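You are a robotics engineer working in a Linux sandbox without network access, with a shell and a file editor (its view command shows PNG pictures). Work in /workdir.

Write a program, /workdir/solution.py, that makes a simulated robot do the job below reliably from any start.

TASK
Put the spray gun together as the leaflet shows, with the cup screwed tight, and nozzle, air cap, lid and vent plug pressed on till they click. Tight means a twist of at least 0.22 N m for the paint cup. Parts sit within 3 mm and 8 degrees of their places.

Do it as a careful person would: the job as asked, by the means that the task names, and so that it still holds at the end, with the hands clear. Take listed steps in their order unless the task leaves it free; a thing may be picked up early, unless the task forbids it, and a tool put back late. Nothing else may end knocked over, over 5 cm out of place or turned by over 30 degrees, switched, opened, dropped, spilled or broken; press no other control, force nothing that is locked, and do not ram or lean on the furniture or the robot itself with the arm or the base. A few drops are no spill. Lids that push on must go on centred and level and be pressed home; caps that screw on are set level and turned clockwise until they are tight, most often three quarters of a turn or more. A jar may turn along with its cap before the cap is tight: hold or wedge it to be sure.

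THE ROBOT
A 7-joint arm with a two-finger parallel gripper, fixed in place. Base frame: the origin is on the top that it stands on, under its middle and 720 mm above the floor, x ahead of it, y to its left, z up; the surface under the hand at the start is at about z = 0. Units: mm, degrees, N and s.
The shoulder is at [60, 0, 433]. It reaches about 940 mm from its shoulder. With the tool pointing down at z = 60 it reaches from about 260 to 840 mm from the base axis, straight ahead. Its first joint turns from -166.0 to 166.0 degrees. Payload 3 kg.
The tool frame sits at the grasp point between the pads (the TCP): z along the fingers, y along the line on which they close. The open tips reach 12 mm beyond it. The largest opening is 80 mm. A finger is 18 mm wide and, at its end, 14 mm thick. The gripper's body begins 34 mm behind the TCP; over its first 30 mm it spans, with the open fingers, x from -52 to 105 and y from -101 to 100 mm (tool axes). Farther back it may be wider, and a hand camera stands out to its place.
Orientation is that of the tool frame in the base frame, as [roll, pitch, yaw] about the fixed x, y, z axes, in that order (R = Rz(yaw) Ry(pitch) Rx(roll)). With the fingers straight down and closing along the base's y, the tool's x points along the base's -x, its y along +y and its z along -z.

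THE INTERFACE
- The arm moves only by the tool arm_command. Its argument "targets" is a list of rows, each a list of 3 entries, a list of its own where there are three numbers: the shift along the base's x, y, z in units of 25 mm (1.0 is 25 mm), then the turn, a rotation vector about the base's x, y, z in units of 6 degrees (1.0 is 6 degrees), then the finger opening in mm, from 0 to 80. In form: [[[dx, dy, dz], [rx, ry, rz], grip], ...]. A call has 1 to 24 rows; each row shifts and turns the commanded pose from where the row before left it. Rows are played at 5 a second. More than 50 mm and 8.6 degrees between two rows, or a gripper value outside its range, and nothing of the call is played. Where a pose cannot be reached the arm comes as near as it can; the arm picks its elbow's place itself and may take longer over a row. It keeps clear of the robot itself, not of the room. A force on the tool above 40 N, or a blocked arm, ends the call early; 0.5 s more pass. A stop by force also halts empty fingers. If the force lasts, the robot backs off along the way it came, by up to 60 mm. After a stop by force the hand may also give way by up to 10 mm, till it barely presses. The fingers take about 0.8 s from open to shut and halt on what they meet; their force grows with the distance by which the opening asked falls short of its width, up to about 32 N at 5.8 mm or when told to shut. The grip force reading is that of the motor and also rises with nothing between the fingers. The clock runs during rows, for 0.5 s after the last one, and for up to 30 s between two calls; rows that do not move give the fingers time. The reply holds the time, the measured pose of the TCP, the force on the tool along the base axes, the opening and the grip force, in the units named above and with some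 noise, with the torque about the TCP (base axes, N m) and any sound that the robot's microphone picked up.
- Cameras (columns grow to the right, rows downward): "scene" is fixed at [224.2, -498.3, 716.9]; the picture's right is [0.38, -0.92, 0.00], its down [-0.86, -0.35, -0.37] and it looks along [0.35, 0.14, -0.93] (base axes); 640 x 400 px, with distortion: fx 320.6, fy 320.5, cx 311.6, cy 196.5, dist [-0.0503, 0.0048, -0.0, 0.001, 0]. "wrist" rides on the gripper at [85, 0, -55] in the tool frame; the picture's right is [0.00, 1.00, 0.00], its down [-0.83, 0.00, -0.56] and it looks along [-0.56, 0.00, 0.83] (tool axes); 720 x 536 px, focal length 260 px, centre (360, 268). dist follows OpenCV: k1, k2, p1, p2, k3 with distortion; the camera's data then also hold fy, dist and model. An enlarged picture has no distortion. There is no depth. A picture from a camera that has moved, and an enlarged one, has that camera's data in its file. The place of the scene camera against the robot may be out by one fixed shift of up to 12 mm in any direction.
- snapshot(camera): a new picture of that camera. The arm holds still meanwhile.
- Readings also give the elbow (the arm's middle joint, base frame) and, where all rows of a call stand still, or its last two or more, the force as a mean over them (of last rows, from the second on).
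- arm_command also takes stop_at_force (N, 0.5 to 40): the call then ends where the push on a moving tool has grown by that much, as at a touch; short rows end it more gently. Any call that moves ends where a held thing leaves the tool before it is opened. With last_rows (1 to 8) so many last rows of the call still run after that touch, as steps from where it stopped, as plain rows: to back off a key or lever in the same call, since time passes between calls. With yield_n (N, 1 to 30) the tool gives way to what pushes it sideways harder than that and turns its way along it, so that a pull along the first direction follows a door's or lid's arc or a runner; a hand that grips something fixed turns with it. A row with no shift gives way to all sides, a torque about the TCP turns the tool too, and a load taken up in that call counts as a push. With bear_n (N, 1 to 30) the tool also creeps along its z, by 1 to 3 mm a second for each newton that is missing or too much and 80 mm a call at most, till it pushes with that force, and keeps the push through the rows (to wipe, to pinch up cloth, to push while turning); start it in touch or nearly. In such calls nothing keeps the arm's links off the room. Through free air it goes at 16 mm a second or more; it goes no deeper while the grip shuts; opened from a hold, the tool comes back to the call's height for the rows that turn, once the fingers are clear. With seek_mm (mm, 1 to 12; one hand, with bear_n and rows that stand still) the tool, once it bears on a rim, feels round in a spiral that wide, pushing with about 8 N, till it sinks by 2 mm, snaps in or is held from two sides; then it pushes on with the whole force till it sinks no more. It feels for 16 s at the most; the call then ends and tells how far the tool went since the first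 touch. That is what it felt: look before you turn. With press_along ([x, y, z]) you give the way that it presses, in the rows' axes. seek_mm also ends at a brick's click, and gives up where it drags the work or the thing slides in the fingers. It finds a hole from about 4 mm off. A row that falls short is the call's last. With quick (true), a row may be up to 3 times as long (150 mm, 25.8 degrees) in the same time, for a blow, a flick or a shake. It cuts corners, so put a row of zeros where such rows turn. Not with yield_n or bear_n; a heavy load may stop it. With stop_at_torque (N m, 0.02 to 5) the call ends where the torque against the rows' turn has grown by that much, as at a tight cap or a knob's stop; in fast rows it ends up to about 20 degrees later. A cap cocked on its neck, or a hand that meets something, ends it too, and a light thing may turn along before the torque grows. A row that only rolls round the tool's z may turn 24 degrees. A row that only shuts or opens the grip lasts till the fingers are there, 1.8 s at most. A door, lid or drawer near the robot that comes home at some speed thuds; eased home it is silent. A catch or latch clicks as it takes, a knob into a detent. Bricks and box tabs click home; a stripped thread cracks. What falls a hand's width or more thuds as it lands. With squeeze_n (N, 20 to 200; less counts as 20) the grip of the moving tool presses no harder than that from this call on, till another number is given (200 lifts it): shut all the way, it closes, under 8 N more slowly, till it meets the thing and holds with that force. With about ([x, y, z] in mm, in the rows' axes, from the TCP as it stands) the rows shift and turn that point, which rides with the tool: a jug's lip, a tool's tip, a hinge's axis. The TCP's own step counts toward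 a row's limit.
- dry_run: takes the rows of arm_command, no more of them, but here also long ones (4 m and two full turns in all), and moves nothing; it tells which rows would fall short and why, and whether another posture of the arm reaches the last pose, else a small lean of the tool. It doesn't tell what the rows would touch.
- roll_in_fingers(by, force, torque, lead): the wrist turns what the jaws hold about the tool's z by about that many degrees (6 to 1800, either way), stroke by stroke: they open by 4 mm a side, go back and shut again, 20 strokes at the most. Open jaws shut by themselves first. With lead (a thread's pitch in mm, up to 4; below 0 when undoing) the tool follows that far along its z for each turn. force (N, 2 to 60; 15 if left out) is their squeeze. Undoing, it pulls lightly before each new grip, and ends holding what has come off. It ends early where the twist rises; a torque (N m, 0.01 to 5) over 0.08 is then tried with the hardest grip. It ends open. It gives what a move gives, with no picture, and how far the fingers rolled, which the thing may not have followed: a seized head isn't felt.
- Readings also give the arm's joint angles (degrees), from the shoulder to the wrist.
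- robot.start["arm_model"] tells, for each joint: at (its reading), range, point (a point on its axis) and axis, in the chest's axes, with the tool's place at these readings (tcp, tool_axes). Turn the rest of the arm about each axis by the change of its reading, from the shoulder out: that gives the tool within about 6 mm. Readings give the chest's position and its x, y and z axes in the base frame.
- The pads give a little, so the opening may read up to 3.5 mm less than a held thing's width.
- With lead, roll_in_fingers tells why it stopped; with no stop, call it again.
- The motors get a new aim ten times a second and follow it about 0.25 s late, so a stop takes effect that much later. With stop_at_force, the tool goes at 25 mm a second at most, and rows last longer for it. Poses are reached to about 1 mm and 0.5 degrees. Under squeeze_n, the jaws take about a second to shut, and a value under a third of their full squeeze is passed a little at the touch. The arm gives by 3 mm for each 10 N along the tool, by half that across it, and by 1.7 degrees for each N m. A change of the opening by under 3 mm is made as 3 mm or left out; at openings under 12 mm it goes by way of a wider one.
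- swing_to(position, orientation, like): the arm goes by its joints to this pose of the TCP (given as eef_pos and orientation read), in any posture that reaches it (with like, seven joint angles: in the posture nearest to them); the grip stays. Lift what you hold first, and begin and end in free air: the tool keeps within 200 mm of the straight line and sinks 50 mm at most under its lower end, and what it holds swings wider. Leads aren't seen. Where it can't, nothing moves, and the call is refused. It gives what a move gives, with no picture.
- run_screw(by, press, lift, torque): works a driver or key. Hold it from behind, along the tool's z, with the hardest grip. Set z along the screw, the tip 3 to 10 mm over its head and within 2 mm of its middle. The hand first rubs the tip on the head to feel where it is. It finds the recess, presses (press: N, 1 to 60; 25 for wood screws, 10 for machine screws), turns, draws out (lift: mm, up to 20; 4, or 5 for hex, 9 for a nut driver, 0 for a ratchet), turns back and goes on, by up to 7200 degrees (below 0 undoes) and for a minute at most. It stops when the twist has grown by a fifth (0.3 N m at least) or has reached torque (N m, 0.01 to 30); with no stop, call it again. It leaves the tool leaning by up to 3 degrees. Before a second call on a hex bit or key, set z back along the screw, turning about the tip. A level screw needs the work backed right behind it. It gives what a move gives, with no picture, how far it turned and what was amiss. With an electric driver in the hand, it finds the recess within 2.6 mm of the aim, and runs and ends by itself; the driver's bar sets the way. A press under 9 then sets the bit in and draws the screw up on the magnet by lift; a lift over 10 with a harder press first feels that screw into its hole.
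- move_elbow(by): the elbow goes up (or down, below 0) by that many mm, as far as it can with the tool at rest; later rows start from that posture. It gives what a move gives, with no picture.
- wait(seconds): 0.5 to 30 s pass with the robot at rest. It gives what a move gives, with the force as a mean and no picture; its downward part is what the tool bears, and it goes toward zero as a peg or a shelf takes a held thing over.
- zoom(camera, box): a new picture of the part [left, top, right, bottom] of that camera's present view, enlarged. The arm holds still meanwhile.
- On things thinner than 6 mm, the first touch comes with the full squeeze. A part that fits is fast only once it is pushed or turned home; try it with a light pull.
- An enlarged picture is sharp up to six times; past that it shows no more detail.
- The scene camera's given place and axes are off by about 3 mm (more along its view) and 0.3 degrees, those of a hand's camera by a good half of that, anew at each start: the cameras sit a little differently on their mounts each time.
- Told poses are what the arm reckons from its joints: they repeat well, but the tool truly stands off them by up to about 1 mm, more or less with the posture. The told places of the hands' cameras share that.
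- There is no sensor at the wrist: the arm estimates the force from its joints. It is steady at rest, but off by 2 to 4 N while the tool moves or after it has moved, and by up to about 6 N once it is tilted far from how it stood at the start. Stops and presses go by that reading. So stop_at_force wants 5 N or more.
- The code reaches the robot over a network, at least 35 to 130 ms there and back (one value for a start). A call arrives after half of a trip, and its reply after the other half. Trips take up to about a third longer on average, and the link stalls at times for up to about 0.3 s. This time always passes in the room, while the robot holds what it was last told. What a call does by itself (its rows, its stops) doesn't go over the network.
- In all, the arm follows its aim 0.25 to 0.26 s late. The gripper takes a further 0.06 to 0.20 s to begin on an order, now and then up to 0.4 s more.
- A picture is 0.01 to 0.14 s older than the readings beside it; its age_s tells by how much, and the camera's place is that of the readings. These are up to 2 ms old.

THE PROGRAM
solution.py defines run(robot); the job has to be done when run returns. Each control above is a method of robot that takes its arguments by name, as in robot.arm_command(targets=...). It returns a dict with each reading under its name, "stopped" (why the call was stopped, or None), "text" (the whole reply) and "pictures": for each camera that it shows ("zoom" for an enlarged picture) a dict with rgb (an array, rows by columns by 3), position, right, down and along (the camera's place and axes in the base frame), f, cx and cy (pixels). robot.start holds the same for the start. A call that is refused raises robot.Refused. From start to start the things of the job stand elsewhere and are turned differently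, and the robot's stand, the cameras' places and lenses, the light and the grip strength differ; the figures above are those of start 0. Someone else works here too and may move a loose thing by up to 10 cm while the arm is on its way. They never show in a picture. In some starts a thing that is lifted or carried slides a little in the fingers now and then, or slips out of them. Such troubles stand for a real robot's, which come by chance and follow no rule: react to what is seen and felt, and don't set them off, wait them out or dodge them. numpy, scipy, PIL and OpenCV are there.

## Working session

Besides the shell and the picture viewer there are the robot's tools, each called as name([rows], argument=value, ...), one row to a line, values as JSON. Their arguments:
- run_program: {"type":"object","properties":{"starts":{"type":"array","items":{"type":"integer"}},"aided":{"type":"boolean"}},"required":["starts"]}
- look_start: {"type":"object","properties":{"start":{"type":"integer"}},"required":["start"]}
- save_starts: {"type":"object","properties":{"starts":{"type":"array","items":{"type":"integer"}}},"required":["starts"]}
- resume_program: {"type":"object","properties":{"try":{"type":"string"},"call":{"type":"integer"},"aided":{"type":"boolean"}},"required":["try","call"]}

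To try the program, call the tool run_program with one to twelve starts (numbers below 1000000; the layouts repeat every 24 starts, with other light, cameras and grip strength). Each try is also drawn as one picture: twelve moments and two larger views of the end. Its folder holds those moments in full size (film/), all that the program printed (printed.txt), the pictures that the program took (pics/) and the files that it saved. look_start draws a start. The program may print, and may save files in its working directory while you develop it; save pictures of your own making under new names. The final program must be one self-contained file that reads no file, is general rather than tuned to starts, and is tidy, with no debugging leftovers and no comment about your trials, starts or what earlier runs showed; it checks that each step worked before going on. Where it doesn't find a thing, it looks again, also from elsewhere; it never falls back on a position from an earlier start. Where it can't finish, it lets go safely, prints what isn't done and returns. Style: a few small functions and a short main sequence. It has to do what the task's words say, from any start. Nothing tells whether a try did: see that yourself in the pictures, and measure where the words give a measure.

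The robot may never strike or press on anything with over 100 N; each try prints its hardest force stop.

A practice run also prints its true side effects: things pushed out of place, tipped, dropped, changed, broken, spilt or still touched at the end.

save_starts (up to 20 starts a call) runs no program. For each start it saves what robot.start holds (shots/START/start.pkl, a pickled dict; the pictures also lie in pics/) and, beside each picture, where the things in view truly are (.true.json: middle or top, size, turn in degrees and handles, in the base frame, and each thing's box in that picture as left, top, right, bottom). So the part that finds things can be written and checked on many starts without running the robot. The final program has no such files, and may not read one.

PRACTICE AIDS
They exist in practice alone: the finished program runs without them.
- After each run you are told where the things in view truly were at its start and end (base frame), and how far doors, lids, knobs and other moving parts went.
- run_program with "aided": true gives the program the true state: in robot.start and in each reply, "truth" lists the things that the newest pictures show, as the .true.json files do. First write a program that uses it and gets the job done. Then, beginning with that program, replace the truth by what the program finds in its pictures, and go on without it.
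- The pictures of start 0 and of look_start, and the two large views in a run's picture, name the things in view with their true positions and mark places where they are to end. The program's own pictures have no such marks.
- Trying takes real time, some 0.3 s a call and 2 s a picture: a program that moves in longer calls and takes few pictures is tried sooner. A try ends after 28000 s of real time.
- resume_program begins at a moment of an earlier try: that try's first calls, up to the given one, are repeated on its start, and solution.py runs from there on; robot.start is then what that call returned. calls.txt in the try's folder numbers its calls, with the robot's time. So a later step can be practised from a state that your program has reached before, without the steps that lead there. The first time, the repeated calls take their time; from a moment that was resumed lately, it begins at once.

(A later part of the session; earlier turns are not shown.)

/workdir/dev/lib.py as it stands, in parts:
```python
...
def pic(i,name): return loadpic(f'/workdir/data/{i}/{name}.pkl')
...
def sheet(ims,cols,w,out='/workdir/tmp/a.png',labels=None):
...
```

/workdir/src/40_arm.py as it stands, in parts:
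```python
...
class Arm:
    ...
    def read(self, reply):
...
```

```bash
cd /workdir; cat src/10_geometry.py src/20_kinematics.py src/30_room.py
```

```text
"""Put the spray gun together: nozzle, air cap, strainer, seal, cup, sieve, lid, vent plug.

Units are mm, N and degrees (joint angles in radians). A pose is a 4 x 4 matrix.
"""
from collections import namedtuple

import cv2
import numpy as np
from scipy.spatial.transform import Rotation

X, Y, Z = np.eye(3)


class Trouble(Exception):
    """A step did not go as planned."""


# ---------------------------------------------------------------- geometry

def norm(v):
    return np.linalg.norm(v, axis=-1)


def unit(v):
    v = np.asarray(v, float)
    return v / np.maximum(norm(v), 1e-9)[..., None]


def heading(degrees):
    return np.array([np.cos(np.radians(degrees)), np.sin(np.radians(degrees)), 0.0])


def angle_between(a, b):
    return np.degrees(np.arccos(np.clip((unit(a) * unit(b)).sum(-1), -1, 1)))


def shift(offset):
    pose = np.eye(4)
    pose[:3, 3] = offset
    return pose


def spin(axis, degrees):
    pose = np.eye(4)
    pose[:3, :3] = Rotation.from_rotvec(np.multiply(axis, degrees), degrees=True).as_matrix()
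    return pose


def frame(origin, z, x=None):
    """The pose at origin with this z axis, and its x axis as near to x as can be."""
    z = unit(z)
    if x is None or norm(np.cross(z, x)) < 1e-6:
        x = X if abs(z[0]) < 0.9 else Y
    y = unit(np.cross(z, x))
    pose = shift(origin)
    pose[:3, :3] = np.column_stack([np.cross(y, z), y, z])
    return pose


def inverse(pose):
    return np.linalg.inv(pose)


def carry(pose, points):
    """Points given in the pose's frame, in the outer frame."""
    return np.asarray(points, float) @ pose[:3, :3].T + pose[:3, 3]


def local(pose, points):
    """Points of the outer frame, in the pose's frame."""
    return (np.asarray(points, float) - pose[:3, 3]) @ pose[:3, :3]


def difference(start, end):
    """The shift and the rotation vector (degrees) that lead from one pose to the other."""
    turn = Rotation.from_matrix(end[:3, :3] @ start[:3, :3].T).as_rotvec(degrees=True)
    return end[:3, 3] - start[:3, 3], turn


def grid(*values):
    return np.stack(np.meshgrid(*values, indexing="ij"), -1).reshape(-1, len(values)).astype(float)


# ---------------------------------------------------------------- the arm's kinematics and shape

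SHOULDER = np.array([60.0, 0.0, 433.0])
UPPER_ARM = np.array([82.5, 0.0, 316.0])
FOREARM = np.array([-82.5, 0.0, 384.0])
WRIST_TO_TCP = np.array([-88.0, 0.0, 207.0])
JOINT_AXES = (2, 1, 2, 1, 2, 1, 2)
JOINT_RANGE = np.radians([[-164, 164], [-99, 99], [-164, 164], [6, 174], [-164, 164], [-33, 179], [-209, 119]])

# Balls (x, y, z, radius) that fill each link, in that link's frame.
LINK_BALLS = [np.array(balls, float) for balls in (
    [(0, 0, -190, 60), (0, 0, -130, 58), (0, -30, -60, 58), (0, -70, 0, 58), (0, 0, 0, 58)],
    [(0, 70, 0, 58), (0, 35, 60, 58), (0, 0, 120, 58), (0, 0, 180, 58)],
    [(0, 0, 235, 58), (45, 30, 280, 55), (82, 55, 316, 55)],
    [(0, 0, 0, 55), (0, -55, 0, 55), (-40, -30, 40, 55), (-82, 0, 75, 58), (-82, 0, 120, 58)],
    [(0, 0, -230, 58), (0, 35, -190, 50), (0, 70, -150, 40), (0, 85, -110, 36), (0, 90, -70, 36),
     (0, 85, -30, 42), (0, 80, 0, 50), (0, 35, 0, 52)],
    [(0, 0, 0, 54), (-45, 0, 0, 52), (-52, 0, -38, 48), (-90, 0, -45, 52), (-88, 0, -10, 50), (-88, 0, 25, 50)])]
HAND_BALLS = np.vstack([
    grid([-16, 0, 16], np.linspace(-96, 96, 15), [-39], [8]),
    grid([0], np.linspace(-80, 80, 7), [-58, -84], [27]),
    grid([-47], [-14, 0, 14], [-50], [8]), grid([-40], [-8, 8], [-58, -72], [17]),
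    [(91, 0, -62, 25), (65, 0, -78, 11), (45, 0, -86, 11), (0, 0, -135, 54), (0, -55, -127, 30),
     (0, -78, -122, 24), (0, 70, -118, 16), (0, 92, -105, 16)]])
FINGER_BALLS = np.vstack([
    grid([-9, -3, 3, 9], [0, 7, 14], [12], [0]), grid([-9, 9], [0, 14], [6, 0, -7], [0]),
    grid([-3, 3], [7], [5, -3], [6]), grid([-4, 4], [15], [-14], [7]), grid([-4, 4], [20], [-26], [8])])
LINK_MARGIN = 8.0


def twist(frames, axis, angle):
    """Rotation matrices, turned about one of their own axes."""
    i, j = (axis + 1) % 3, (axis + 2) % 3
    cos, sin = np.cos(angle)[:, None], np.sin(angle)[:, None]
    out = frames.copy()
    out[..., i] = cos * frames[..., i] + sin * frames[..., j]
    out[..., j] = cos * frames[..., j] - sin * frames[..., i]
    return out


def link_frames(postures):
    """Axes and origins of the seven links for an array of postures; the last is the tool."""
    axes, frames = [], np.tile(np.eye(3), (len(postures), 1, 1))
    for axis, angle in zip(JOINT_AXES, postures.T):
        frames = twist(frames, axis, angle)
        axes.append(frames)
    shoulder = np.tile(SHOULDER, (len(postures), 1))
    elbow = shoulder + axes[2] @ UPPER_ARM
    wrist = elbow + axes[3] @ FOREARM
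    return axes, [shoulder, shoulder, shoulder, elbow, wrist, wrist, wrist + axes[5] @ WRIST_TO_TCP]


def postures_for(pose):
    """The postures that reach a tool pose, sampled over the last joint."""
    q7 = np.radians(np.arange(-205.0, 118.0, 4.0))
    sixth = twist(np.tile(pose[:3, :3], (len(q7), 1, 1)), 2, -q7)
    reach = pose[:3, 3] - sixth @ WRIST_TO_TCP - SHOULDER
    a, b = norm(UPPER_ARM), norm(FOREARM)
    seen = np.einsum("nij,ni->nj", sixth, reach)
    with np.errstate(invalid="ignore"):
        q4 = np.radians(angle_between(UPPER_ARM, FOREARM)) + np.arccos((norm(reach) ** 2 - a * a - b * b) / (2 * a * b))
        across = UPPER_ARM[0] * np.cos(q4) - UPPER_ARM[2] * np.sin(q4) + FOREARM[0]
        along = UPPER_ARM[0] * np.sin(q4) + UPPER_ARM[2] * np.cos(q4) + FOREARM[2]
        roll = np.arcsin(-seen[:, 1] / across)
    found = []
    for q5 in (roll, np.pi - roll):
        q6 = np.arctan2(across * np.cos(q5), along) - np.arctan2(seen[:, 0], seen[:, 2])
        third = twist(twist(twist(sixth, 1, -q6), 2, -q5), 1, -q4)
        for side in (1, -1):
            q1 = np.arctan2(side * third[:, 1, 2], side * third[:, 0, 2])
            q2 = side * np.arccos(np.clip(third[:, 2, 2], -1, 1))
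            q3 = np.arctan2(side * third[:, 2, 1], -side * third[:, 2, 0])
            found.append(np.column_stack([q1, q2, q3, q4, q5, q6, q7]))
    found = np.vstack(found)
    middle = JOINT_RANGE.mean(1)
    found = (found[np.isfinite(found).all(1)] - middle + np.pi) % (2 * np.pi) - np.pi + middle
    return found[joint_room(found) > 0]


def joint_room(postures):
    """How far the nearest joint limit is, in degrees."""
    return np.degrees(np.minimum(postures - JOINT_RANGE[:, 0], JOINT_RANGE[:, 1] - postures).min(-1))


def follow(postures, pose):
    """Move the postures as little as possible to a tool pose nearby; tells which of them got there."""
    for _ in range(6):
        axes, origins = link_frames(postures)
        hinges = [frames[:, :, axis] for frames, axis in zip(axes, JOINT_AXES)]
        jacobian = np.stack([np.hstack([np.cross(hinge, origins[6] - origin), 200 * hinge])
                             for hinge, origin in zip(hinges, origins)], -1)
        turn = Rotation.from_matrix(pose[:3, :3] @ axes[6].transpose(0, 2, 1)).as_rotvec()
        error = np.hstack([pose[:3, 3] - origins[6], 200 * turn])
        normal = jacobian @ jacobian.transpose(0, 2, 1) + 30 * np.eye(6)
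        step = (jacobian.transpose(0, 2, 1) @ np.linalg.solve(normal, error[..., None]))[..., 0]
        postures = postures + step / np.maximum(1, np.abs(step).max(1, keepdims=True) / 0.3)
    return postures, norm(error) < 1.0


def hand_balls(opening):
    """The hand and both fingers as balls in the tool frame."""
    finger = FINGER_BALLS + [0, opening / 2, 0, 0]
    return np.vstack([HAND_BALLS, finger, finger * [1, -1, 1, 1]])


def link_balls(postures, tool_balls):
    """For each link, the centres (postures, balls, 3) and the radii of its balls."""
    return [(np.einsum("nij,kj->nki", frames, balls[:, :3]) + origin[:, None], balls[:, 3])
            for frames, origin, balls in zip(*link_frames(postures), LINK_BALLS + [tool_balls])]


def strain(postures):
    """A cost that favours postures with the elbow up, a straight wrist and room at the limits."""
    room = np.degrees(np.minimum(postures - JOINT_RANGE[:, 0], JOINT_RANGE[:, 1] - postures))
    cramped = (np.maximum(0, 1 - room / [25, 15, 25, 12, 25, 20, 25]) ** 2).sum(1)
    stretched = np.maximum(0, 1 - (np.degrees(postures[:, 3]) - 27) / 25) ** 2
    return 3 * cramped + 3 * stretched + 0.25 * postures[:, 2] ** 2 + 0.2 * postures[:, 4] ** 2


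# ---------------------------------------------------------------- obstacles and paths

Block = namedtuple("Block", "pose half round")


def box(pose, low, high):
    low, high = np.array(low, float), np.array(high, float)
    return Block(pose @ shift((low + high) / 2), (high - low) / 2, False)


def rod(pose, start, end, radius):
    start, end = np.array(start, float), np.array(end, float)
    return Block(pose @ frame((start + end) / 2, end - start), np.array([radius, radius, norm(end - start) / 2]), True)


def block_distance(block, points):
    p = np.abs(local(block.pose, points))
    if block.round:
        over = np.column_stack([np.hypot(p[:, 0], p[:, 1]), p[:, 2]]) - block.half[1:]
    else:
        over = p - block.half
    return norm(np.maximum(over, 0)) + np.minimum(over.max(1), 0)


def gap_to(blocks, centres, radii, far=40.0):
    """For each set of balls (sets, balls, 3), its clearance from the blocks, up to far."""
    points, radii = centres.reshape(-1, 3), np.tile(radii, len(centres))
    low, high = (points - radii[:, None] - far).T.copy(), (points + radii[:, None] + far).T.copy()
    gaps = np.full(len(points), far)
    for block in blocks:
        middle, extent = block.pose[:3, 3], np.abs(block.pose[:3, :3]) @ block.half
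        near = np.flatnonzero(low[2] < middle[2] + extent[2])
        for k in range(3):
            near = near[(low[k, near] < middle[k] + extent[k]) & (high[k, near] > middle[k] - extent[k])]
        if len(near):
            gaps[near] = np.minimum(gaps[near], block_distance(block, points[near]) - radii[near])
    return gaps.reshape(len(centres), -1).min(1)


BASE = np.eye(4)
STAND = [box(BASE, (-198, -130, 72), (149, 219, 101)), rod(BASE, (10, 0, 0), (10, 0, 75), 115),
         rod(BASE, (-160, 172, 100), (-160, 172, 1300), 28), rod(BASE, (-160, 172, 100), (-160, 172, 116), 46),
         rod(BASE, (60, 0, 100), (60, 0, 240), 72), box(BASE, (-98, -92, 100), (70, 92, 200))]


class Room:
    """Everything that the arm has to keep clear of, as named lists of blocks."""

    def __init__(self, scene_camera):
        self.things = {"stand": STAND, "table": [box(BASE, (-2000, -2000, -200), (2000, 2000, 0))],
                       "scene camera": [box(shift(scene_camera), (-45, -45, -35), (45, 45, 400))]}
        self.random = np.random.default_rng(0)

    def blocks(self, without=()):
        return [block for name, blocks in self.things.items() if name not in without for block in blocks]

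    def tool_gap(self, poses, balls, without=()):
        """The clearance of balls that ride on the tool, for an array of tool poses."""
        centres = np.einsum("nij,kj->nki", poses[:, :3, :3], balls[:, :3]) + poses[:, None, :3, 3]
        return gap_to(self.blocks(without), centres, balls[:, 3], far=15.0)

    def arm_gap(self, postures, tool_balls, with_tool=True):
        """The clearance of the arm from the room and from itself, for an array of postures."""
        links = link_balls(postures, tool_balls)

        def joined(*which):
            return np.concatenate([links[k][0] for k in which], 1), np.concatenate([links[k][1] for k in which])

        def apart(one, other):
            return (norm(one[0][:, :, None] - other[0][:, None]) - one[1][:, None] - other[1]).min((1, 2))

        big = tool_balls[:, 3] > 10
        hand = links[6][0][:, big], links[6][1][big]
        gaps = [gap_to(self.blocks(), *joined(2, 3, 4, 5)) - LINK_MARGIN,
                apart(joined(4, 5), joined(0, 1)), apart(hand, joined(0, 1, 2, 3)) - 5,
                apart(hand, (links[4][0][:, :4], links[4][1][:4])) + 10]
        if with_tool:
            gaps.append(gap_to(self.blocks(), *links[6]))
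        return np.min(gaps, 0)

    def route(self, start, goal, tool_balls):
        """Postures between which the arm can swing freely from start to goal, or None."""
        at_ends = self.arm_gap(np.array([start, goal]), tool_balls)

        def free(a, b):
            steps = np.linspace(a, b, int(np.degrees(np.abs(b - a).max()) / 1.5) + 2)
            from_ends = np.degrees(np.abs(steps[:, None] - [start, goal]).max(2))
            needed = np.minimum(18.0, (at_ends - 1.5 + 0.5 * from_ends).min(1))
            return all((self.arm_gap(steps[k], tool_balls) >= needed[k]).all()
                       for k in (slice(2, None, 5), slice(None)) if len(steps[k]))

        path = [start, goal] if free(start, goal) else self.grow_trees(start, goal, free)
        if path is None:
            return None
        short = [0]
        while short[-1] < len(path) - 1:
            here = short[-1]
            short.append(next(k for k in range(len(path) - 1, here, -1) if k == here + 1 or free(path[here], path[k])))
        return [path[k] for k in short]

    def grow_trees(self, start, goal, free):
        """Grow a tree of postures from each end until the two meet."""
        trees = [[[start]], [[goal]]]
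        for count in range(1, 700):
            own, other = trees[count % 2], trees[1 - count % 2]
            aim = start + self.random.random() * (goal - start) + self.random.normal(0, 0.35 + count / 500, 7)
            aim = np.clip(aim, JOINT_RANGE[:, 0] + 0.08, JOINT_RANGE[:, 1] - 0.08)
            branch = min(own, key=lambda b: norm(b[-1] - aim))
            new = branch[-1] + unit(aim - branch[-1]) * min(norm(aim - branch[-1]), self.random.uniform(0.2, 0.9))
            if not free(branch[-1], new):
                continue
            own.append(branch + [new])
            for meeting in sorted(other, key=lambda b: norm(b[-1] - new))[:2]:
                if free(new, meeting[-1]):
                    path = own[-1] + meeting[::-1]
                    return path if count % 2 == 0 else path[::-1]
        return None

    def postures_along(self, poses, tool_balls):
        """Postures at the first pose from which straight moves lead through the other poses, and their costs."""
        first = postures = postures_for(poses[0])
        costs = strain(first)
        for k, pose in enumerate(poses):
            if not len(postures):
                break
            moved, there = follow(postures, pose) if k else (postures, True)
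            gaps = self.arm_gap(moved, tool_balls, with_tool=False)
            good = there & (joint_room(moved) > 2.5) & (gaps > 0) & (np.abs(moved - postures).max(1) < 0.8)
            costs = np.maximum(costs, strain(moved) + np.maximum(0, 1 - gaps / 20))
            first, postures, costs = first[good], moved[good], costs[good]
        return first, costs


def gentle_legs(start, goal):
    """Split a swing so that the tool stays near the straight line of each leg."""
    tool = link_frames(np.linspace(start, goal, 13))[1][6]
    straight = np.linspace(tool[0], tool[-1], 13)
    if norm(tool - straight).max() < 110 and tool[:, 2].min() > straight[:, 2].min() - 25:
        return [goal]
    middle = (start + goal) / 2
    return gentle_legs(start, middle) + gentle_legs(middle, goal)
```

```bash
cd /workdir; cat src/35_picture.py src/40_arm.py dev/lib.py dev/collect.py dev/build.sh
```

```text
# ---------------------------------------------------------------- pictures

class Picture:
    """A picture without distortion, and the camera that took it."""

    def __init__(self, shot):
        self.rgb, self.f, self.centre = np.ascontiguousarray(shot["rgb"]), shot["f"], np.array([shot["cx"], shot["cy"]])
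        self.pose = frame(shot["position"], shot["along"], np.array(shot["right"]))
        self.tool, self.opening = None, 0.0
        if "dist" in shot:
            lens = np.array([[self.f, 0, shot["cx"]], [0, self.f, shot["cy"]], [0, 0, 1]])
            self.rgb = cv2.undistort(self.rgb, lens, np.array(shot["dist"], float))

    @property
    def eye(self):
        return self.pose[:3, 3]

    def project(self, points):
        seen = local(self.pose, points)
        return self.f * seen[..., :2] / np.maximum(seen[..., 2:], 1.0) + self.centre

    def rays(self, pixels):
        flat = (np.asarray(pixels, float) - self.centre) / self.f
        return unit(np.concatenate([flat, np.ones_like(flat[..., :1])], -1) @ self.pose[:3, :3].T)

    def at_height(self, pixels, z):
        rays = self.rays(pixels)
        return self.eye + rays * (z - self.eye[2]) / np.minimum(rays[..., 2:], -1e-3)

    def holds(self, pixels, border=2):
        return ((pixels > border) & (pixels < np.array(self.rgb.shape[1::-1]) - 1 - border)).all(-1)


# ---------------------------------------------------------------- the arm

MOUNT = frame((85, 0, -55), (-0.5623, 0, 0.8269), Y)
LENS = (259.6, 360.0, 268.0)
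PICTURE_SIZE = np.array([720, 536])


def tool_for_view(target, look, up, distance):
    """The tool pose at which the hand camera sees the target in the part of its picture that the hand leaves free."""
    camera = frame(target - unit(look) * distance, look, np.cross(up, look)) @ spin(X, -10)
    return camera @ inverse(MOUNT)


class Arm:
    """Moves the robot and keeps its latest readings."""

    def __init__(self, robot, room):
        self.robot, self.room = robot, room
        self.opening = 80.0
        self.load = np.zeros((0, 4))
        self.heard = ""
        self.read(robot.start)
        self.told_mount = inverse(self.pose) @ Picture(robot.start["pictures"]["wrist"]).pose
        self.mount = self.told_mount

    def read(self, reply):
        self.pose = shift(reply["eef_pos"])
        self.pose[:3, :3] = Rotation.from_euler("xyz", reply["orientation"], degrees=True).as_matrix()
        self.posture = np.radians(reply["joint angles"])
        self.width = reply["gripper_width"]
        self.force = np.array(reply["ft_force"], float)
        self.torque = np.array(reply["wrist_torque"], float)
        return reply

    def call(self, control, **arguments):
        try:
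            reply = getattr(self.robot, control)(**arguments)
        except self.robot.Refused as refusal:
            raise Trouble(f"{control} was refused: {refusal}") from None
        self.heard += " ".join(line for line in reply.get("text", "").splitlines() if "click" in line)
        return self.read(reply) if "eef_pos" in reply else reply

    def balls(self):
        return np.vstack([hand_balls(self.width), self.load])

    def rows(self, pose, step, turn):
        move, rotation = difference(self.pose, pose)
        count = int(max(norm(move) / step, norm(rotation) / turn)) + 1
        return [[(move / count / 25).tolist(), (rotation / count / 6).tolist(), self.opening]] * count

    def play(self, rows, **options):
        """Play rows of any number; gives the reason if they were stopped."""
        for first in range(0, len(rows), 24):
            stopped = self.call("arm_command", targets=rows[first:first + 24], **options)["stopped"]
            if stopped:
                return stopped
        return None

    def line(self, pose, step=25.0, turn=7.0, **options):
        return self.play(self.rows(pose, step, turn), **options)

    def rest(self, count=1, **options):
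        return self.play([[[0, 0, 0], [0, 0, 0], self.opening]] * count, **options)

    def grip(self, opening, **options):
        self.opening = float(opening)
        self.rest(1, **options)

    def travel(self, pose, posture):
        """Swing to a tool pose, in this posture, round all obstacles."""
        path = self.room.route(self.posture, posture, self.balls())
        if path is None:
            raise Trouble("no free path")
        for leg in [leg for a, b in zip(path, path[1:]) for leg in gentle_legs(a, b)]:
            axes, origins = link_frames(leg[None])
            reply = self.call("swing_to", position=origins[6][0].tolist(), like=np.degrees(leg).tolist(),
                              orientation=Rotation.from_matrix(axes[6][0]).as_euler("xyz", degrees=True).tolist())
            if reply["stopped"]:
                raise Trouble("a swing was stopped: " + reply["stopped"])
        if norm(self.pose[:3, 3] - pose[:3, 3]) > 5:
            raise Trouble("a swing fell short")

    def choose(self, options, balls=None, effort=40):
        """Of (cost, poses) options, the index and the first posture of the cheapest that the arm can follow."""
        balls = self.balls() if balls is None else balls
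        found = []
        for index in np.argsort([cost for cost, _ in options]):
            cost, poses = options[index]
            if found and (cost > min(found)[0] or len(found) >= effort):
                break
            postures, costs = self.room.postures_along(poses, balls)
            if len(postures):
                costs = cost + costs + 0.1 * norm(postures - self.posture)
                found.append((costs.min(), index, postures[np.argmin(costs)]))
        return sorted(found)

    def go_to_best(self, options):
        """Travel to the first pose of the best option that works; gives that option's index."""
        problem = Trouble("out of reach")
        for _, index, posture in self.choose(options)[:4]:
            try:
                self.travel(options[index][1][0], posture)
                return index
            except Trouble as trouble:
                problem = trouble
        raise problem

    def picture(self, points=None):
        """A picture of the hand camera, enlarged so that it just holds the points."""
        if points is None:
            picture = Picture(self.call("snapshot", camera="wrist")["pictures"]["wrist"])
        else:
            seen = local(self.pose @ self.mount, points)
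            pixels = np.clip(LENS[0] * seen[:, :2] / np.maximum(seen[:, 2:], 20) + LENS[1:], 0, PICTURE_SIZE)
            size = PICTURE_SIZE * np.clip(((np.ptp(pixels, axis=0) + 12) / PICTURE_SIZE).max(), 1 / 6, 1)
            corner = np.clip((pixels.min(0) + pixels.max(0) - size) / 2, 0, PICTURE_SIZE - size)
            area = np.concatenate([corner, corner + size]).round().astype(int).tolist()
            picture = Picture(self.call("zoom", camera="wrist", box=area)["pictures"]["zoom"])
        picture.tool = picture.pose @ inverse(self.told_mount)
        picture.pose = picture.tool @ self.mount
        picture.opening = self.width
        return picture


import glob,pickle,os,sys,time
for _f in sorted(glob.glob('/workdir/src/*.py'))+['/workdir/dev/truthtab.py']:
    exec(compile(open(_f).read(),_f,'exec'))
np.set_printoptions(precision=2,suppress=True,linewidth=200)
def loadpic(f):
    d=pickle.load(open(f,'rb')); p=Picture.__new__(Picture); p.__dict__.update(d)
    if p.rgb.ndim<3: p.rgb=cv2.imdecode(p.rgb,1)
    return p
def pic(i,name): return loadpic(f'/workdir/data/{i}/{name}.pkl')
def gun_true(i): return shift(TRUTH[i]['O'])@spin(Z,TRUTH[i]['a'])
FULL={'nozzle':'fluid nozzle','cap':'air cap','strainer':'paint strainer','seal':'cup seal','cup':'paint cup','sieve':'cup sieve','lid':'cup lid','plug':'vent plug'}
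def sheet(ims,cols,w,out='/workdir/tmp/a.png',labels=None):
    h=int(w*536/720); L=[]
    for k,im in enumerate(ims):
        if im.ndim==2: im=np.dstack([im]*3)
        c=cv2.resize(np.ascontiguousarray(im[:,:,::-1]),(w,h),interpolation=cv2.INTER_AREA)
        cv2.putText(c,str(labels[k] if labels else k),(3,13),0,0.45,(0,0,0),3); cv2.putText(c,str(labels[k] if labels else k),(3,13),0,0.45,(0,255,255),1); L.append(c)
    while len(L)%cols: L.append(L[0]*0)
    cv2.imwrite(out,np.vstack([np.hstack(L[i:i+cols]) for i in range(0,len(L),cols)]))
import pickle
def keep(name,p,**kw):
    d=dict(p.__dict__); d['rgb']=cv2.imencode('.png',d['rgb'])[1]; d.update(kw); pickle.dump(d,open(name+'.pkl','wb'))
def run(robot):
    cap=[t for t in robot.start['truth'] if t['name'] in('cup lid','paint cup','cup seal')]
    lay=min(TRUTH,key=lambda i:sum(norm(np.array(TRUTH[i]['T'][t['name']][0])-t['centre']) for t in cap)); D=TRUTH[lay]; print('layout',lay)
    G=shift(D['O'])@spin(Z,D['a'])
    room=Room(robot.start['pictures']['scene']['position']); arm=Arm(robot,room)
    room.things['bench']=[box(G,(-2000,440,0),(2000,900,2000)),box(G,(-110,-30,0),(50,30,165)),box(G,(-450,-280,0),(450,200,52)),
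        box(G@shift((0,135,0))@spin(X,-27),(-320,0,0),(320,200,300))]
    def view(target,d,tilts=(0,15,30),pref=None,away=None):
        opts=[]
        for az in range(0,360,15):
            for t in tilts:
                for laz in ([0] if t==0 else range(0,360,30)):
                    look=-Z*np.cos(np.radians(t))+heading(laz)*np.sin(np.radians(t))
                    P=tool_for_view(target,look,heading(az),d)
                    c=abs(t-tilts[0])/15+(0 if pref is None else 4*abs(heading(az)@pref))+(0 if away is None else 3*max(0,1-angle_between(look,away)/35))
                    opts.append((c,[P]))
        ok=room.tool_gap(np.array([o[1][0] for o in opts]),arm.balls())>10
        opts=[o for o,k in zip(opts,ok) if k]
        arm.go_to_best(opts); arm.rest(); return arm.pose@MOUNT@np.append(spin(X,10)[:3,2],0)
    pads=grid([-9,9],[-56,56],[-8,12])
    keep('fing0',arm.picture(carry(arm.pose,pads)))
    for k,(du,t) in enumerate([(0,(0,15)),(-120,(30,15))]):
        view(carry(G,(du,-20,0)),520,t,G[:3,0]); keep(f'survey{k}',arm.picture())
        for j,(a,b) in enumerate([(-480,40),(-40,480)]): keep(f'survey{k}{j}',arm.picture(carry(G,grid([a,b],[-280,200],[0]))))
        keep(f'fing{k+1}',arm.picture(carry(arm.pose,pads)))
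    # the gun, from one place with the last joint turned
    P=frame(carry(G,(0,0,235)),-Z,G[:3,0]); best=None
    opts=[(0,[P@spin(Z,a+b) for b in (-90,-60,-30,0,30,60,90)]) for a in (0,90,180,270)]
    i=arm.go_to_best(opts)
    for k,b in enumerate((0,3,6)):
        arm.line(opts[i][1][b],turn=8); arm.rest(); keep(f'gun{k}',arm.picture(carry(G,grid([-100,50],[-18,18],[110,162]))))
    for n,(c,yaw,tilt) in D['T'].items():
        if 'leaflet' in n: continue
        last=None; c=np.array(c); r={'paint cup':50,'cup lid':36,'cup sieve':32}.get(n,25)
        for k in range(2):
            try: last=view(c,190 if k else 230,(30,45,15) if k else (15,0,30),away=last)[:3]
            except Trouble as e: print(n,k,e); continue
            keep(n.split()[-1]+str(k),arm.picture(c+grid([-r,r],[-r,r],[-r/2,r/2])))
#!/bin/bash
cd /workdir; cat src/*.py "$@" > solution.py
```

View /workdir/dev/leaflet.png

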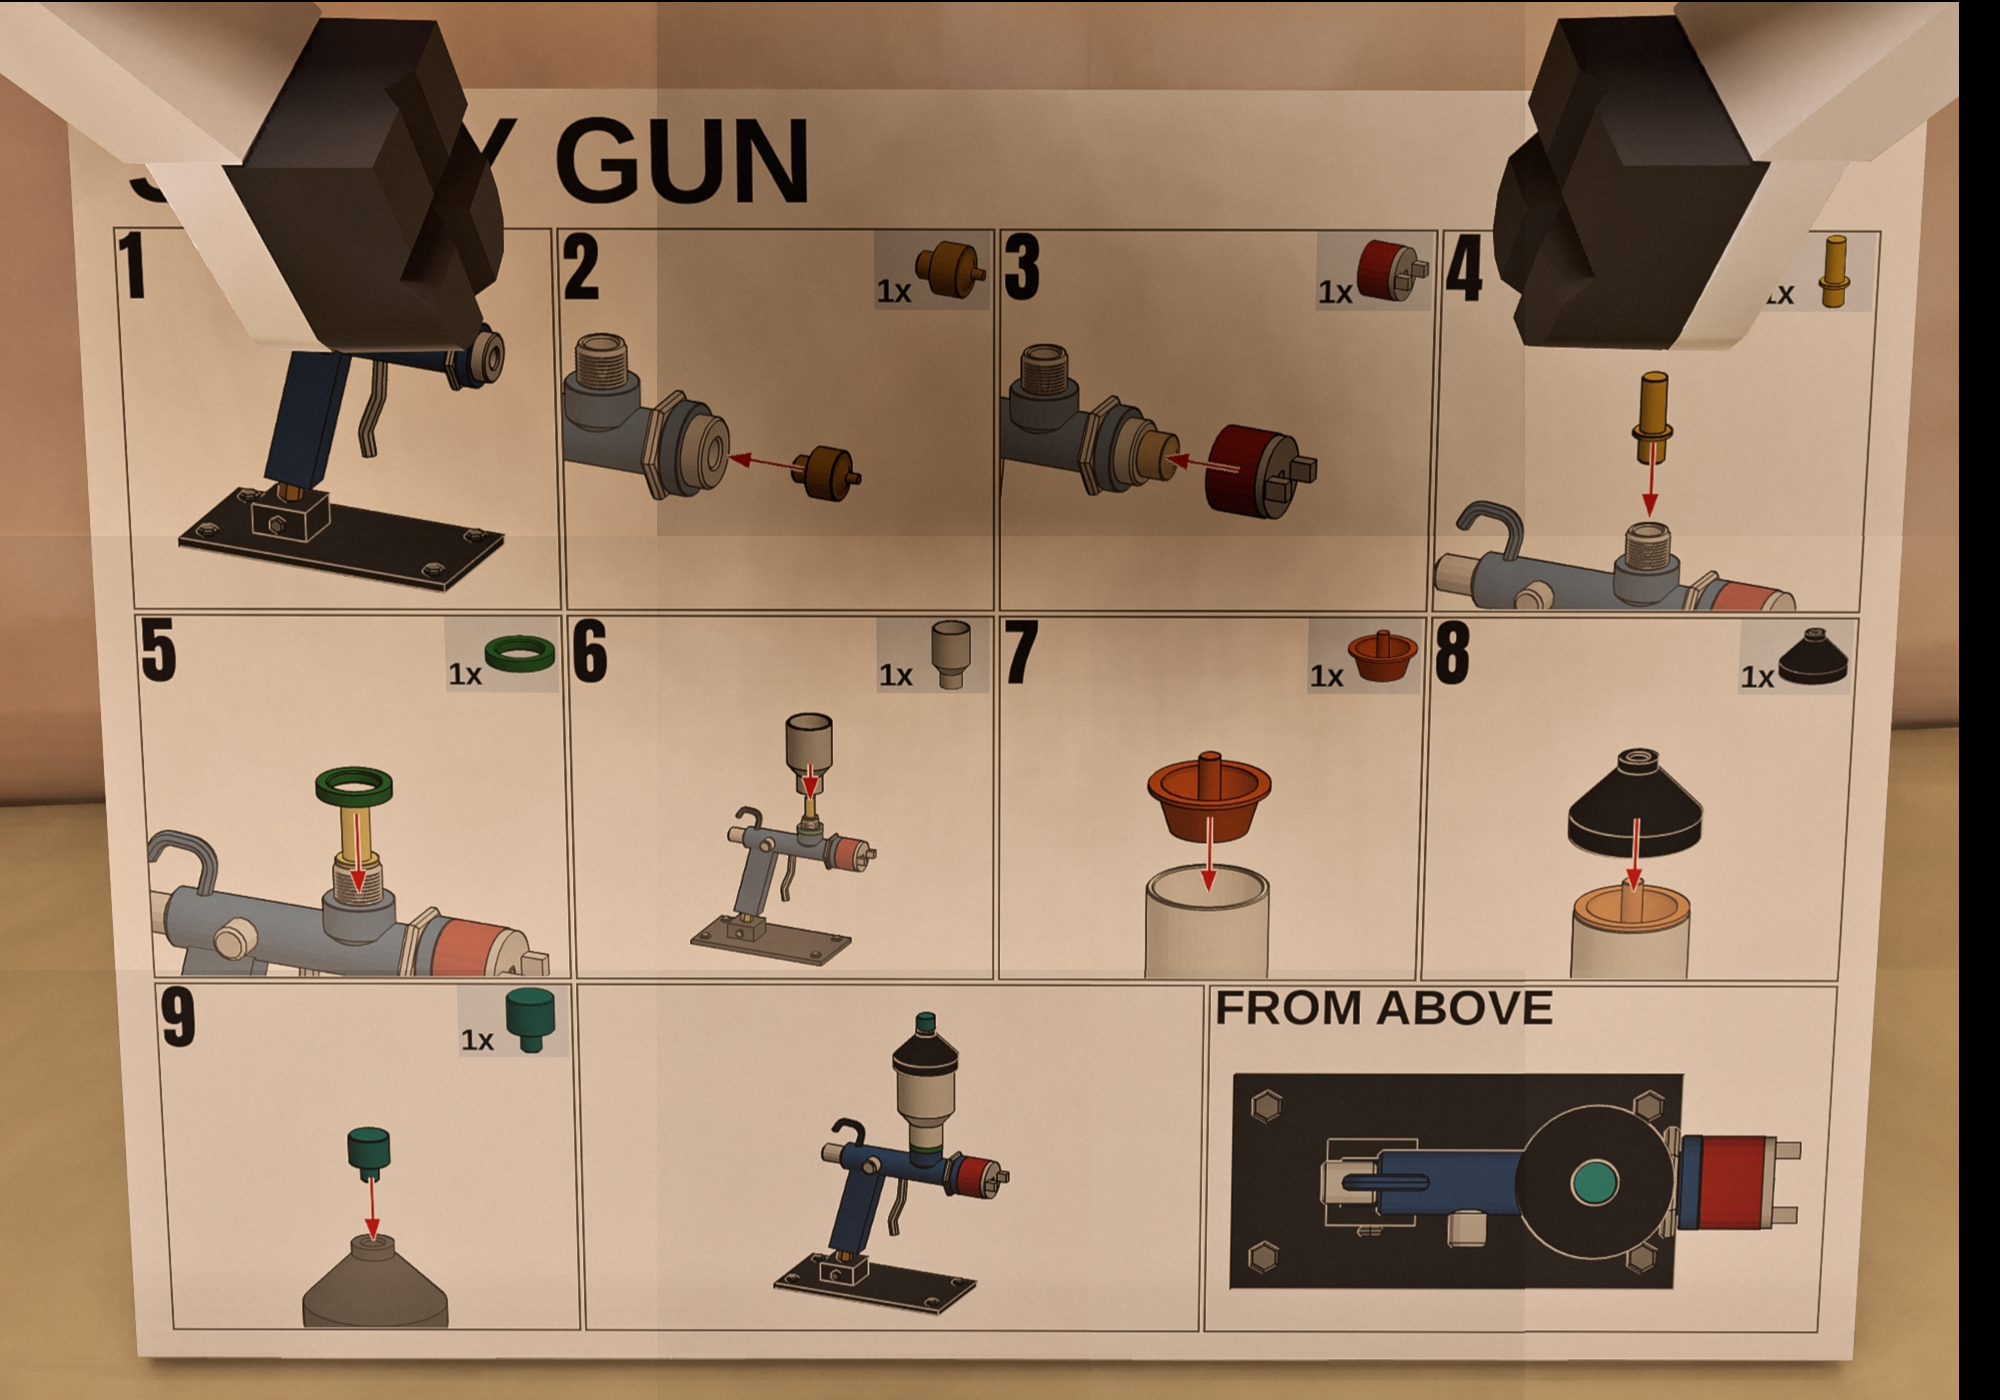

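```bash
cd /workdir; cat > tmp/v1.py <<'E'
exec(open('/workdir/dev/lib.py').read())
i=5
names=['fing1','gun0','gun1','nozzle0','nozzle1','cap0','cap1','strainer1','seal1','cup1','sieve1','lid1']
sheet([pic(i,n).rgb for n in names],3,520,labels=names)
E
python3 tmp/v1.py; cat shots/5/pics/*wrist*.true.json | head -80
```

```text
{"time_s": 0.0, "things": [{"name": "paint strainer", "centre": [362.0, 204.0, 19.0], "size": [17.0, 17.0, 38.0], "yaw": 109.0, "tilt": 0, "foot_top_z": [0.0, 38.0], "box": [501, 55, 522, 71]}, {"name": "cup seal", "centre": [299.0, 45.0, 29.0], "size": [28.0, 28.0, 5.0], "yaw": -45.0, "tilt": 0, "foot_top_z": [26.0, 31.0], "box": [387, 0, 411, 13]}, {"name": "cup sieve", "centre": [438.0, -160.0, 16.0], "size": [48.0, 48.0, 32.0], "yaw": -112.0, "tilt": 0, "foot_top_z": [0.0, 32.0], "box": [240, 107, 273, 144]}, {"name": "fluid nozzle", "centre": [665.0, -273.0, 28.0], "size": [19.0, 19.0, 26.0], "yaw": 45.0, "tilt": 90, "foot_top_z": [17.0, 38.0], "box": [218, 250, 230, 261]}, {"name": "air cap", "centre": [720.0, -326.0, 35.0], "size": [34.0, 34.0, 35.0], "yaw": 135.0, "tilt": 90, "foot_top_z": [18.0, 52.0], "box": [194, 268, 218, 289]}, {"name": "paint cup", "centre": [460.0, 147.0, 24.0], "size": [49.0, 50.0, 82.0], "yaw": -150.0, "tilt": 90, "foot_top_z": [0.0, 49.0], "box": [437, 111, 480, 175]}, {"name": "cup lid", "centre": [644.0, -110.0, 18.0], "size": [56.0, 57.0, 36.0], "yaw": 179.0, "tilt": 0, "foot_top_z": [0.0, 36.0], "box": [292, 227, 321, 254]}, {"name": "vent plug", "centre": [500.0, 53.0, 8.0], "size": [16.0, 16.0, 20.0], "yaw": -30.0, "tilt": 90, "foot_top_z": [0.0, 16.0], "box": [388, 159, 400, 173]}, {"name": "spray gun leaflet", "centre": [772.0, 76.0, 133.0], "size": [420.0, 193.0, 265.0], "yaw": -49.0, "tilt": 0, "foot_top_z":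 [0.0, 265.0], "box": [301, 202, 576, 454]}]}
```

View /workdir/tmp/a.png

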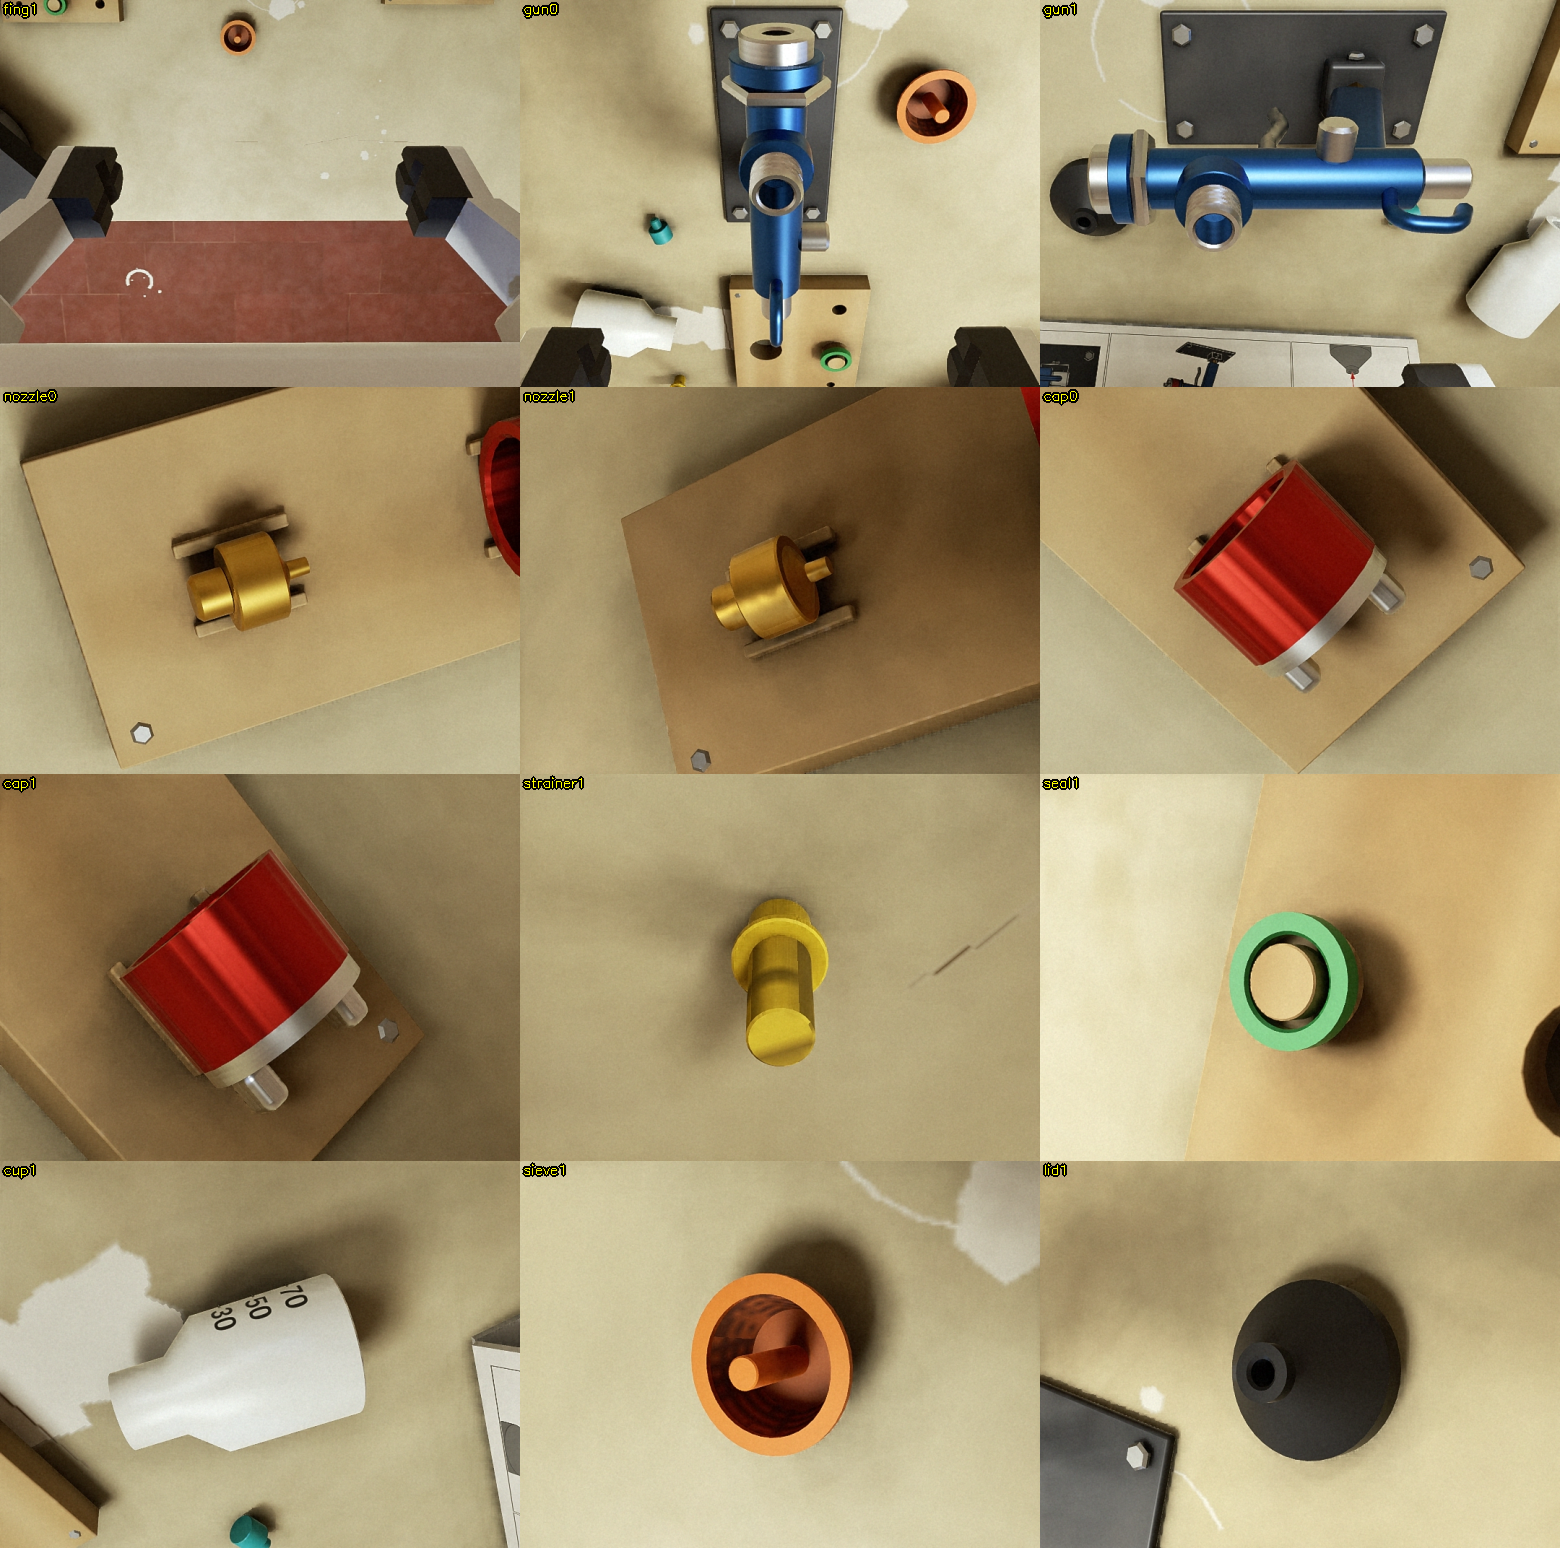

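```bash
cd /workdir; ls runs/007_start4 runs/007_start4/pics | head -60; cat runs/007_start4/calls.txt | cut -c1-200 | head -40; cat dev/meas.py | head -60
```

```text
runs/007_start4:
calls.txt
f0.pkl
f14.pkl
f40.pkl
f80.pkl
f80all.pkl
f80l.pkl
f80r.pkl
film
film.png
pics
printed.txt
solution.py

runs/007_start4/pics:
000_scene.json
000_scene.png
000_wrist.json
000_wrist.png
001_wrist.json
001_wrist.png
002_zoom.json
002_zoom.png
003_zoom.json
003_zoom.png
004_zoom.json
004_zoom.png
006_zoom.json
006_zoom.png
008_zoom.json
008_zoom.png
011_zoom.json
011_zoom.png
1 0.1 s snapshot
2 0.3 s zoom
3 0.4 s zoom
4 0.6 s zoom
5 2.3 s arm_command
6 2.4 s zoom
7 3.9 s arm_command
8 4.0 s zoom
9 5.5 s arm_command
10 5.7 s zoom
11 7.7 s arm_command
12 12.0 s swing_to
13 13.5 s arm_command
14 16.2 s arm_command
15 17.0 s arm_command
16 19.2 s swing_to
17 20.7 s arm_command
18 23.3 s arm_command
19 24.2 s arm_command
20 27.8 s swing_to
21 29.3 s arm_command
22 31.9 s arm_command
23 32.7 s arm_command
24 37.9 s swing_to
25 39.4 s arm_command
26 42.0 s arm_command
27 42.8 s arm_command
28 45.1 s swing_to
29 46.6 s arm_command
30 49.2 s arm_command
31 50.1 s arm_command
32 53.1 s swing_to
33 54.5 s arm_command
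34 57.1 s arm_command
35 58.0 s arm_command
36 60.0 s swing_to
37 61.4 s arm_command
38 64.1 s arm_command
39 64.9 s arm_command
40 66.4 s swing_to
import sys; sys.path.insert(0,'/workdir/dev')
from base import *
np.set_printoptions(precision=2,suppress=True,linewidth=200)
def load(f): return pickle.load(open(f,'rb'))
def tri(obs):
    A=np.zeros((3,3));b=np.zeros(3)
    for p,u,v in obs:
        r=ray(p,u,v); M=np.eye(3)-np.outer(r,r); A+=M; b+=M@p['position']
    X=np.linalg.solve(A,b)
    return X,[np.linalg.norm(project(p,X)-[u,v]).round(1) for p,u,v in obs]
def ortho(p,O,e1,e2,ext,res=0.2,grid=10):
    """picture of the plane O + a e1 + b e2 with a grid"""
    a=np.arange(ext[0],ext[1],res); b=np.arange(ext[3],ext[2],-res)
    X=np.asarray(O,float)+a[None,:,None]*np.asarray(e1,float)+b[:,None,None]*np.asarray(e2,float)
    uv=project(p,X).astype(np.float32)
    im=cv2.remap(p['rgb'],uv[...,0],uv[...,1],cv2.INTER_CUBIC)[:,:,::-1].copy()
    o=im.copy()
    for t in np.arange(np.ceil(ext[0]/grid)*grid,ext[1],grid):
        x=int(round((t-ext[0])/res)); cv2.line(o,(x,0),(x,im.shape[0]),(0,255,0),1); cv2.putText(im,'%d'%t,(x+2,12),0,0.35,(255,255,255),1);cv2.putText(o,'%d'%t,(x+2,12),0,0.35,(255,255,255),1)
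    for t in np.arange(np.ceil(ext[2]/grid)*grid,ext[3],grid):
        y=int(round((ext[3]-t)/res)); cv2.line(o,(0,y),(im.shape[1],y),(0,255,0),1); cv2.putText(im,'%d'%t,(2,y-2),0,0.35,(255,255,255),1);cv2.putText(o,'%d'%t,(2,y-2),0,0.35,(255,255,255),1)
    return cv2.addWeighted(im,0.7,o,0.3,0)
import json
def undist(p):
    if 'dist' not in p: return p
    K=np.array([[p['f'],0,p['cx']],[0,p['fy'],p['cy']],[0,0,1]]); K2=K.copy(); K2[1,1]=p['f']
    q=dict(p); q['rgb']=cv2.undistort(p['rgb'],K,np.asarray(p['dist'],float),None,K2); return q
def truth(i):
    T={}
    for c in ['scene','wrist']:
        for t in json.load(open(f'/workdir/shots/{i%24}/pics/000_{c}.true.json'))['things']: T[t['name']]=t
    return T
def gunframe(i):
    T=truth(i); a=T['air cap']['yaw']+180; u,v=heading(a),heading(a+90)
    O=np.array(T['air cap']['centre'])*[1,1,0]-290.3*u+18.5*v
    return O,u,v
```

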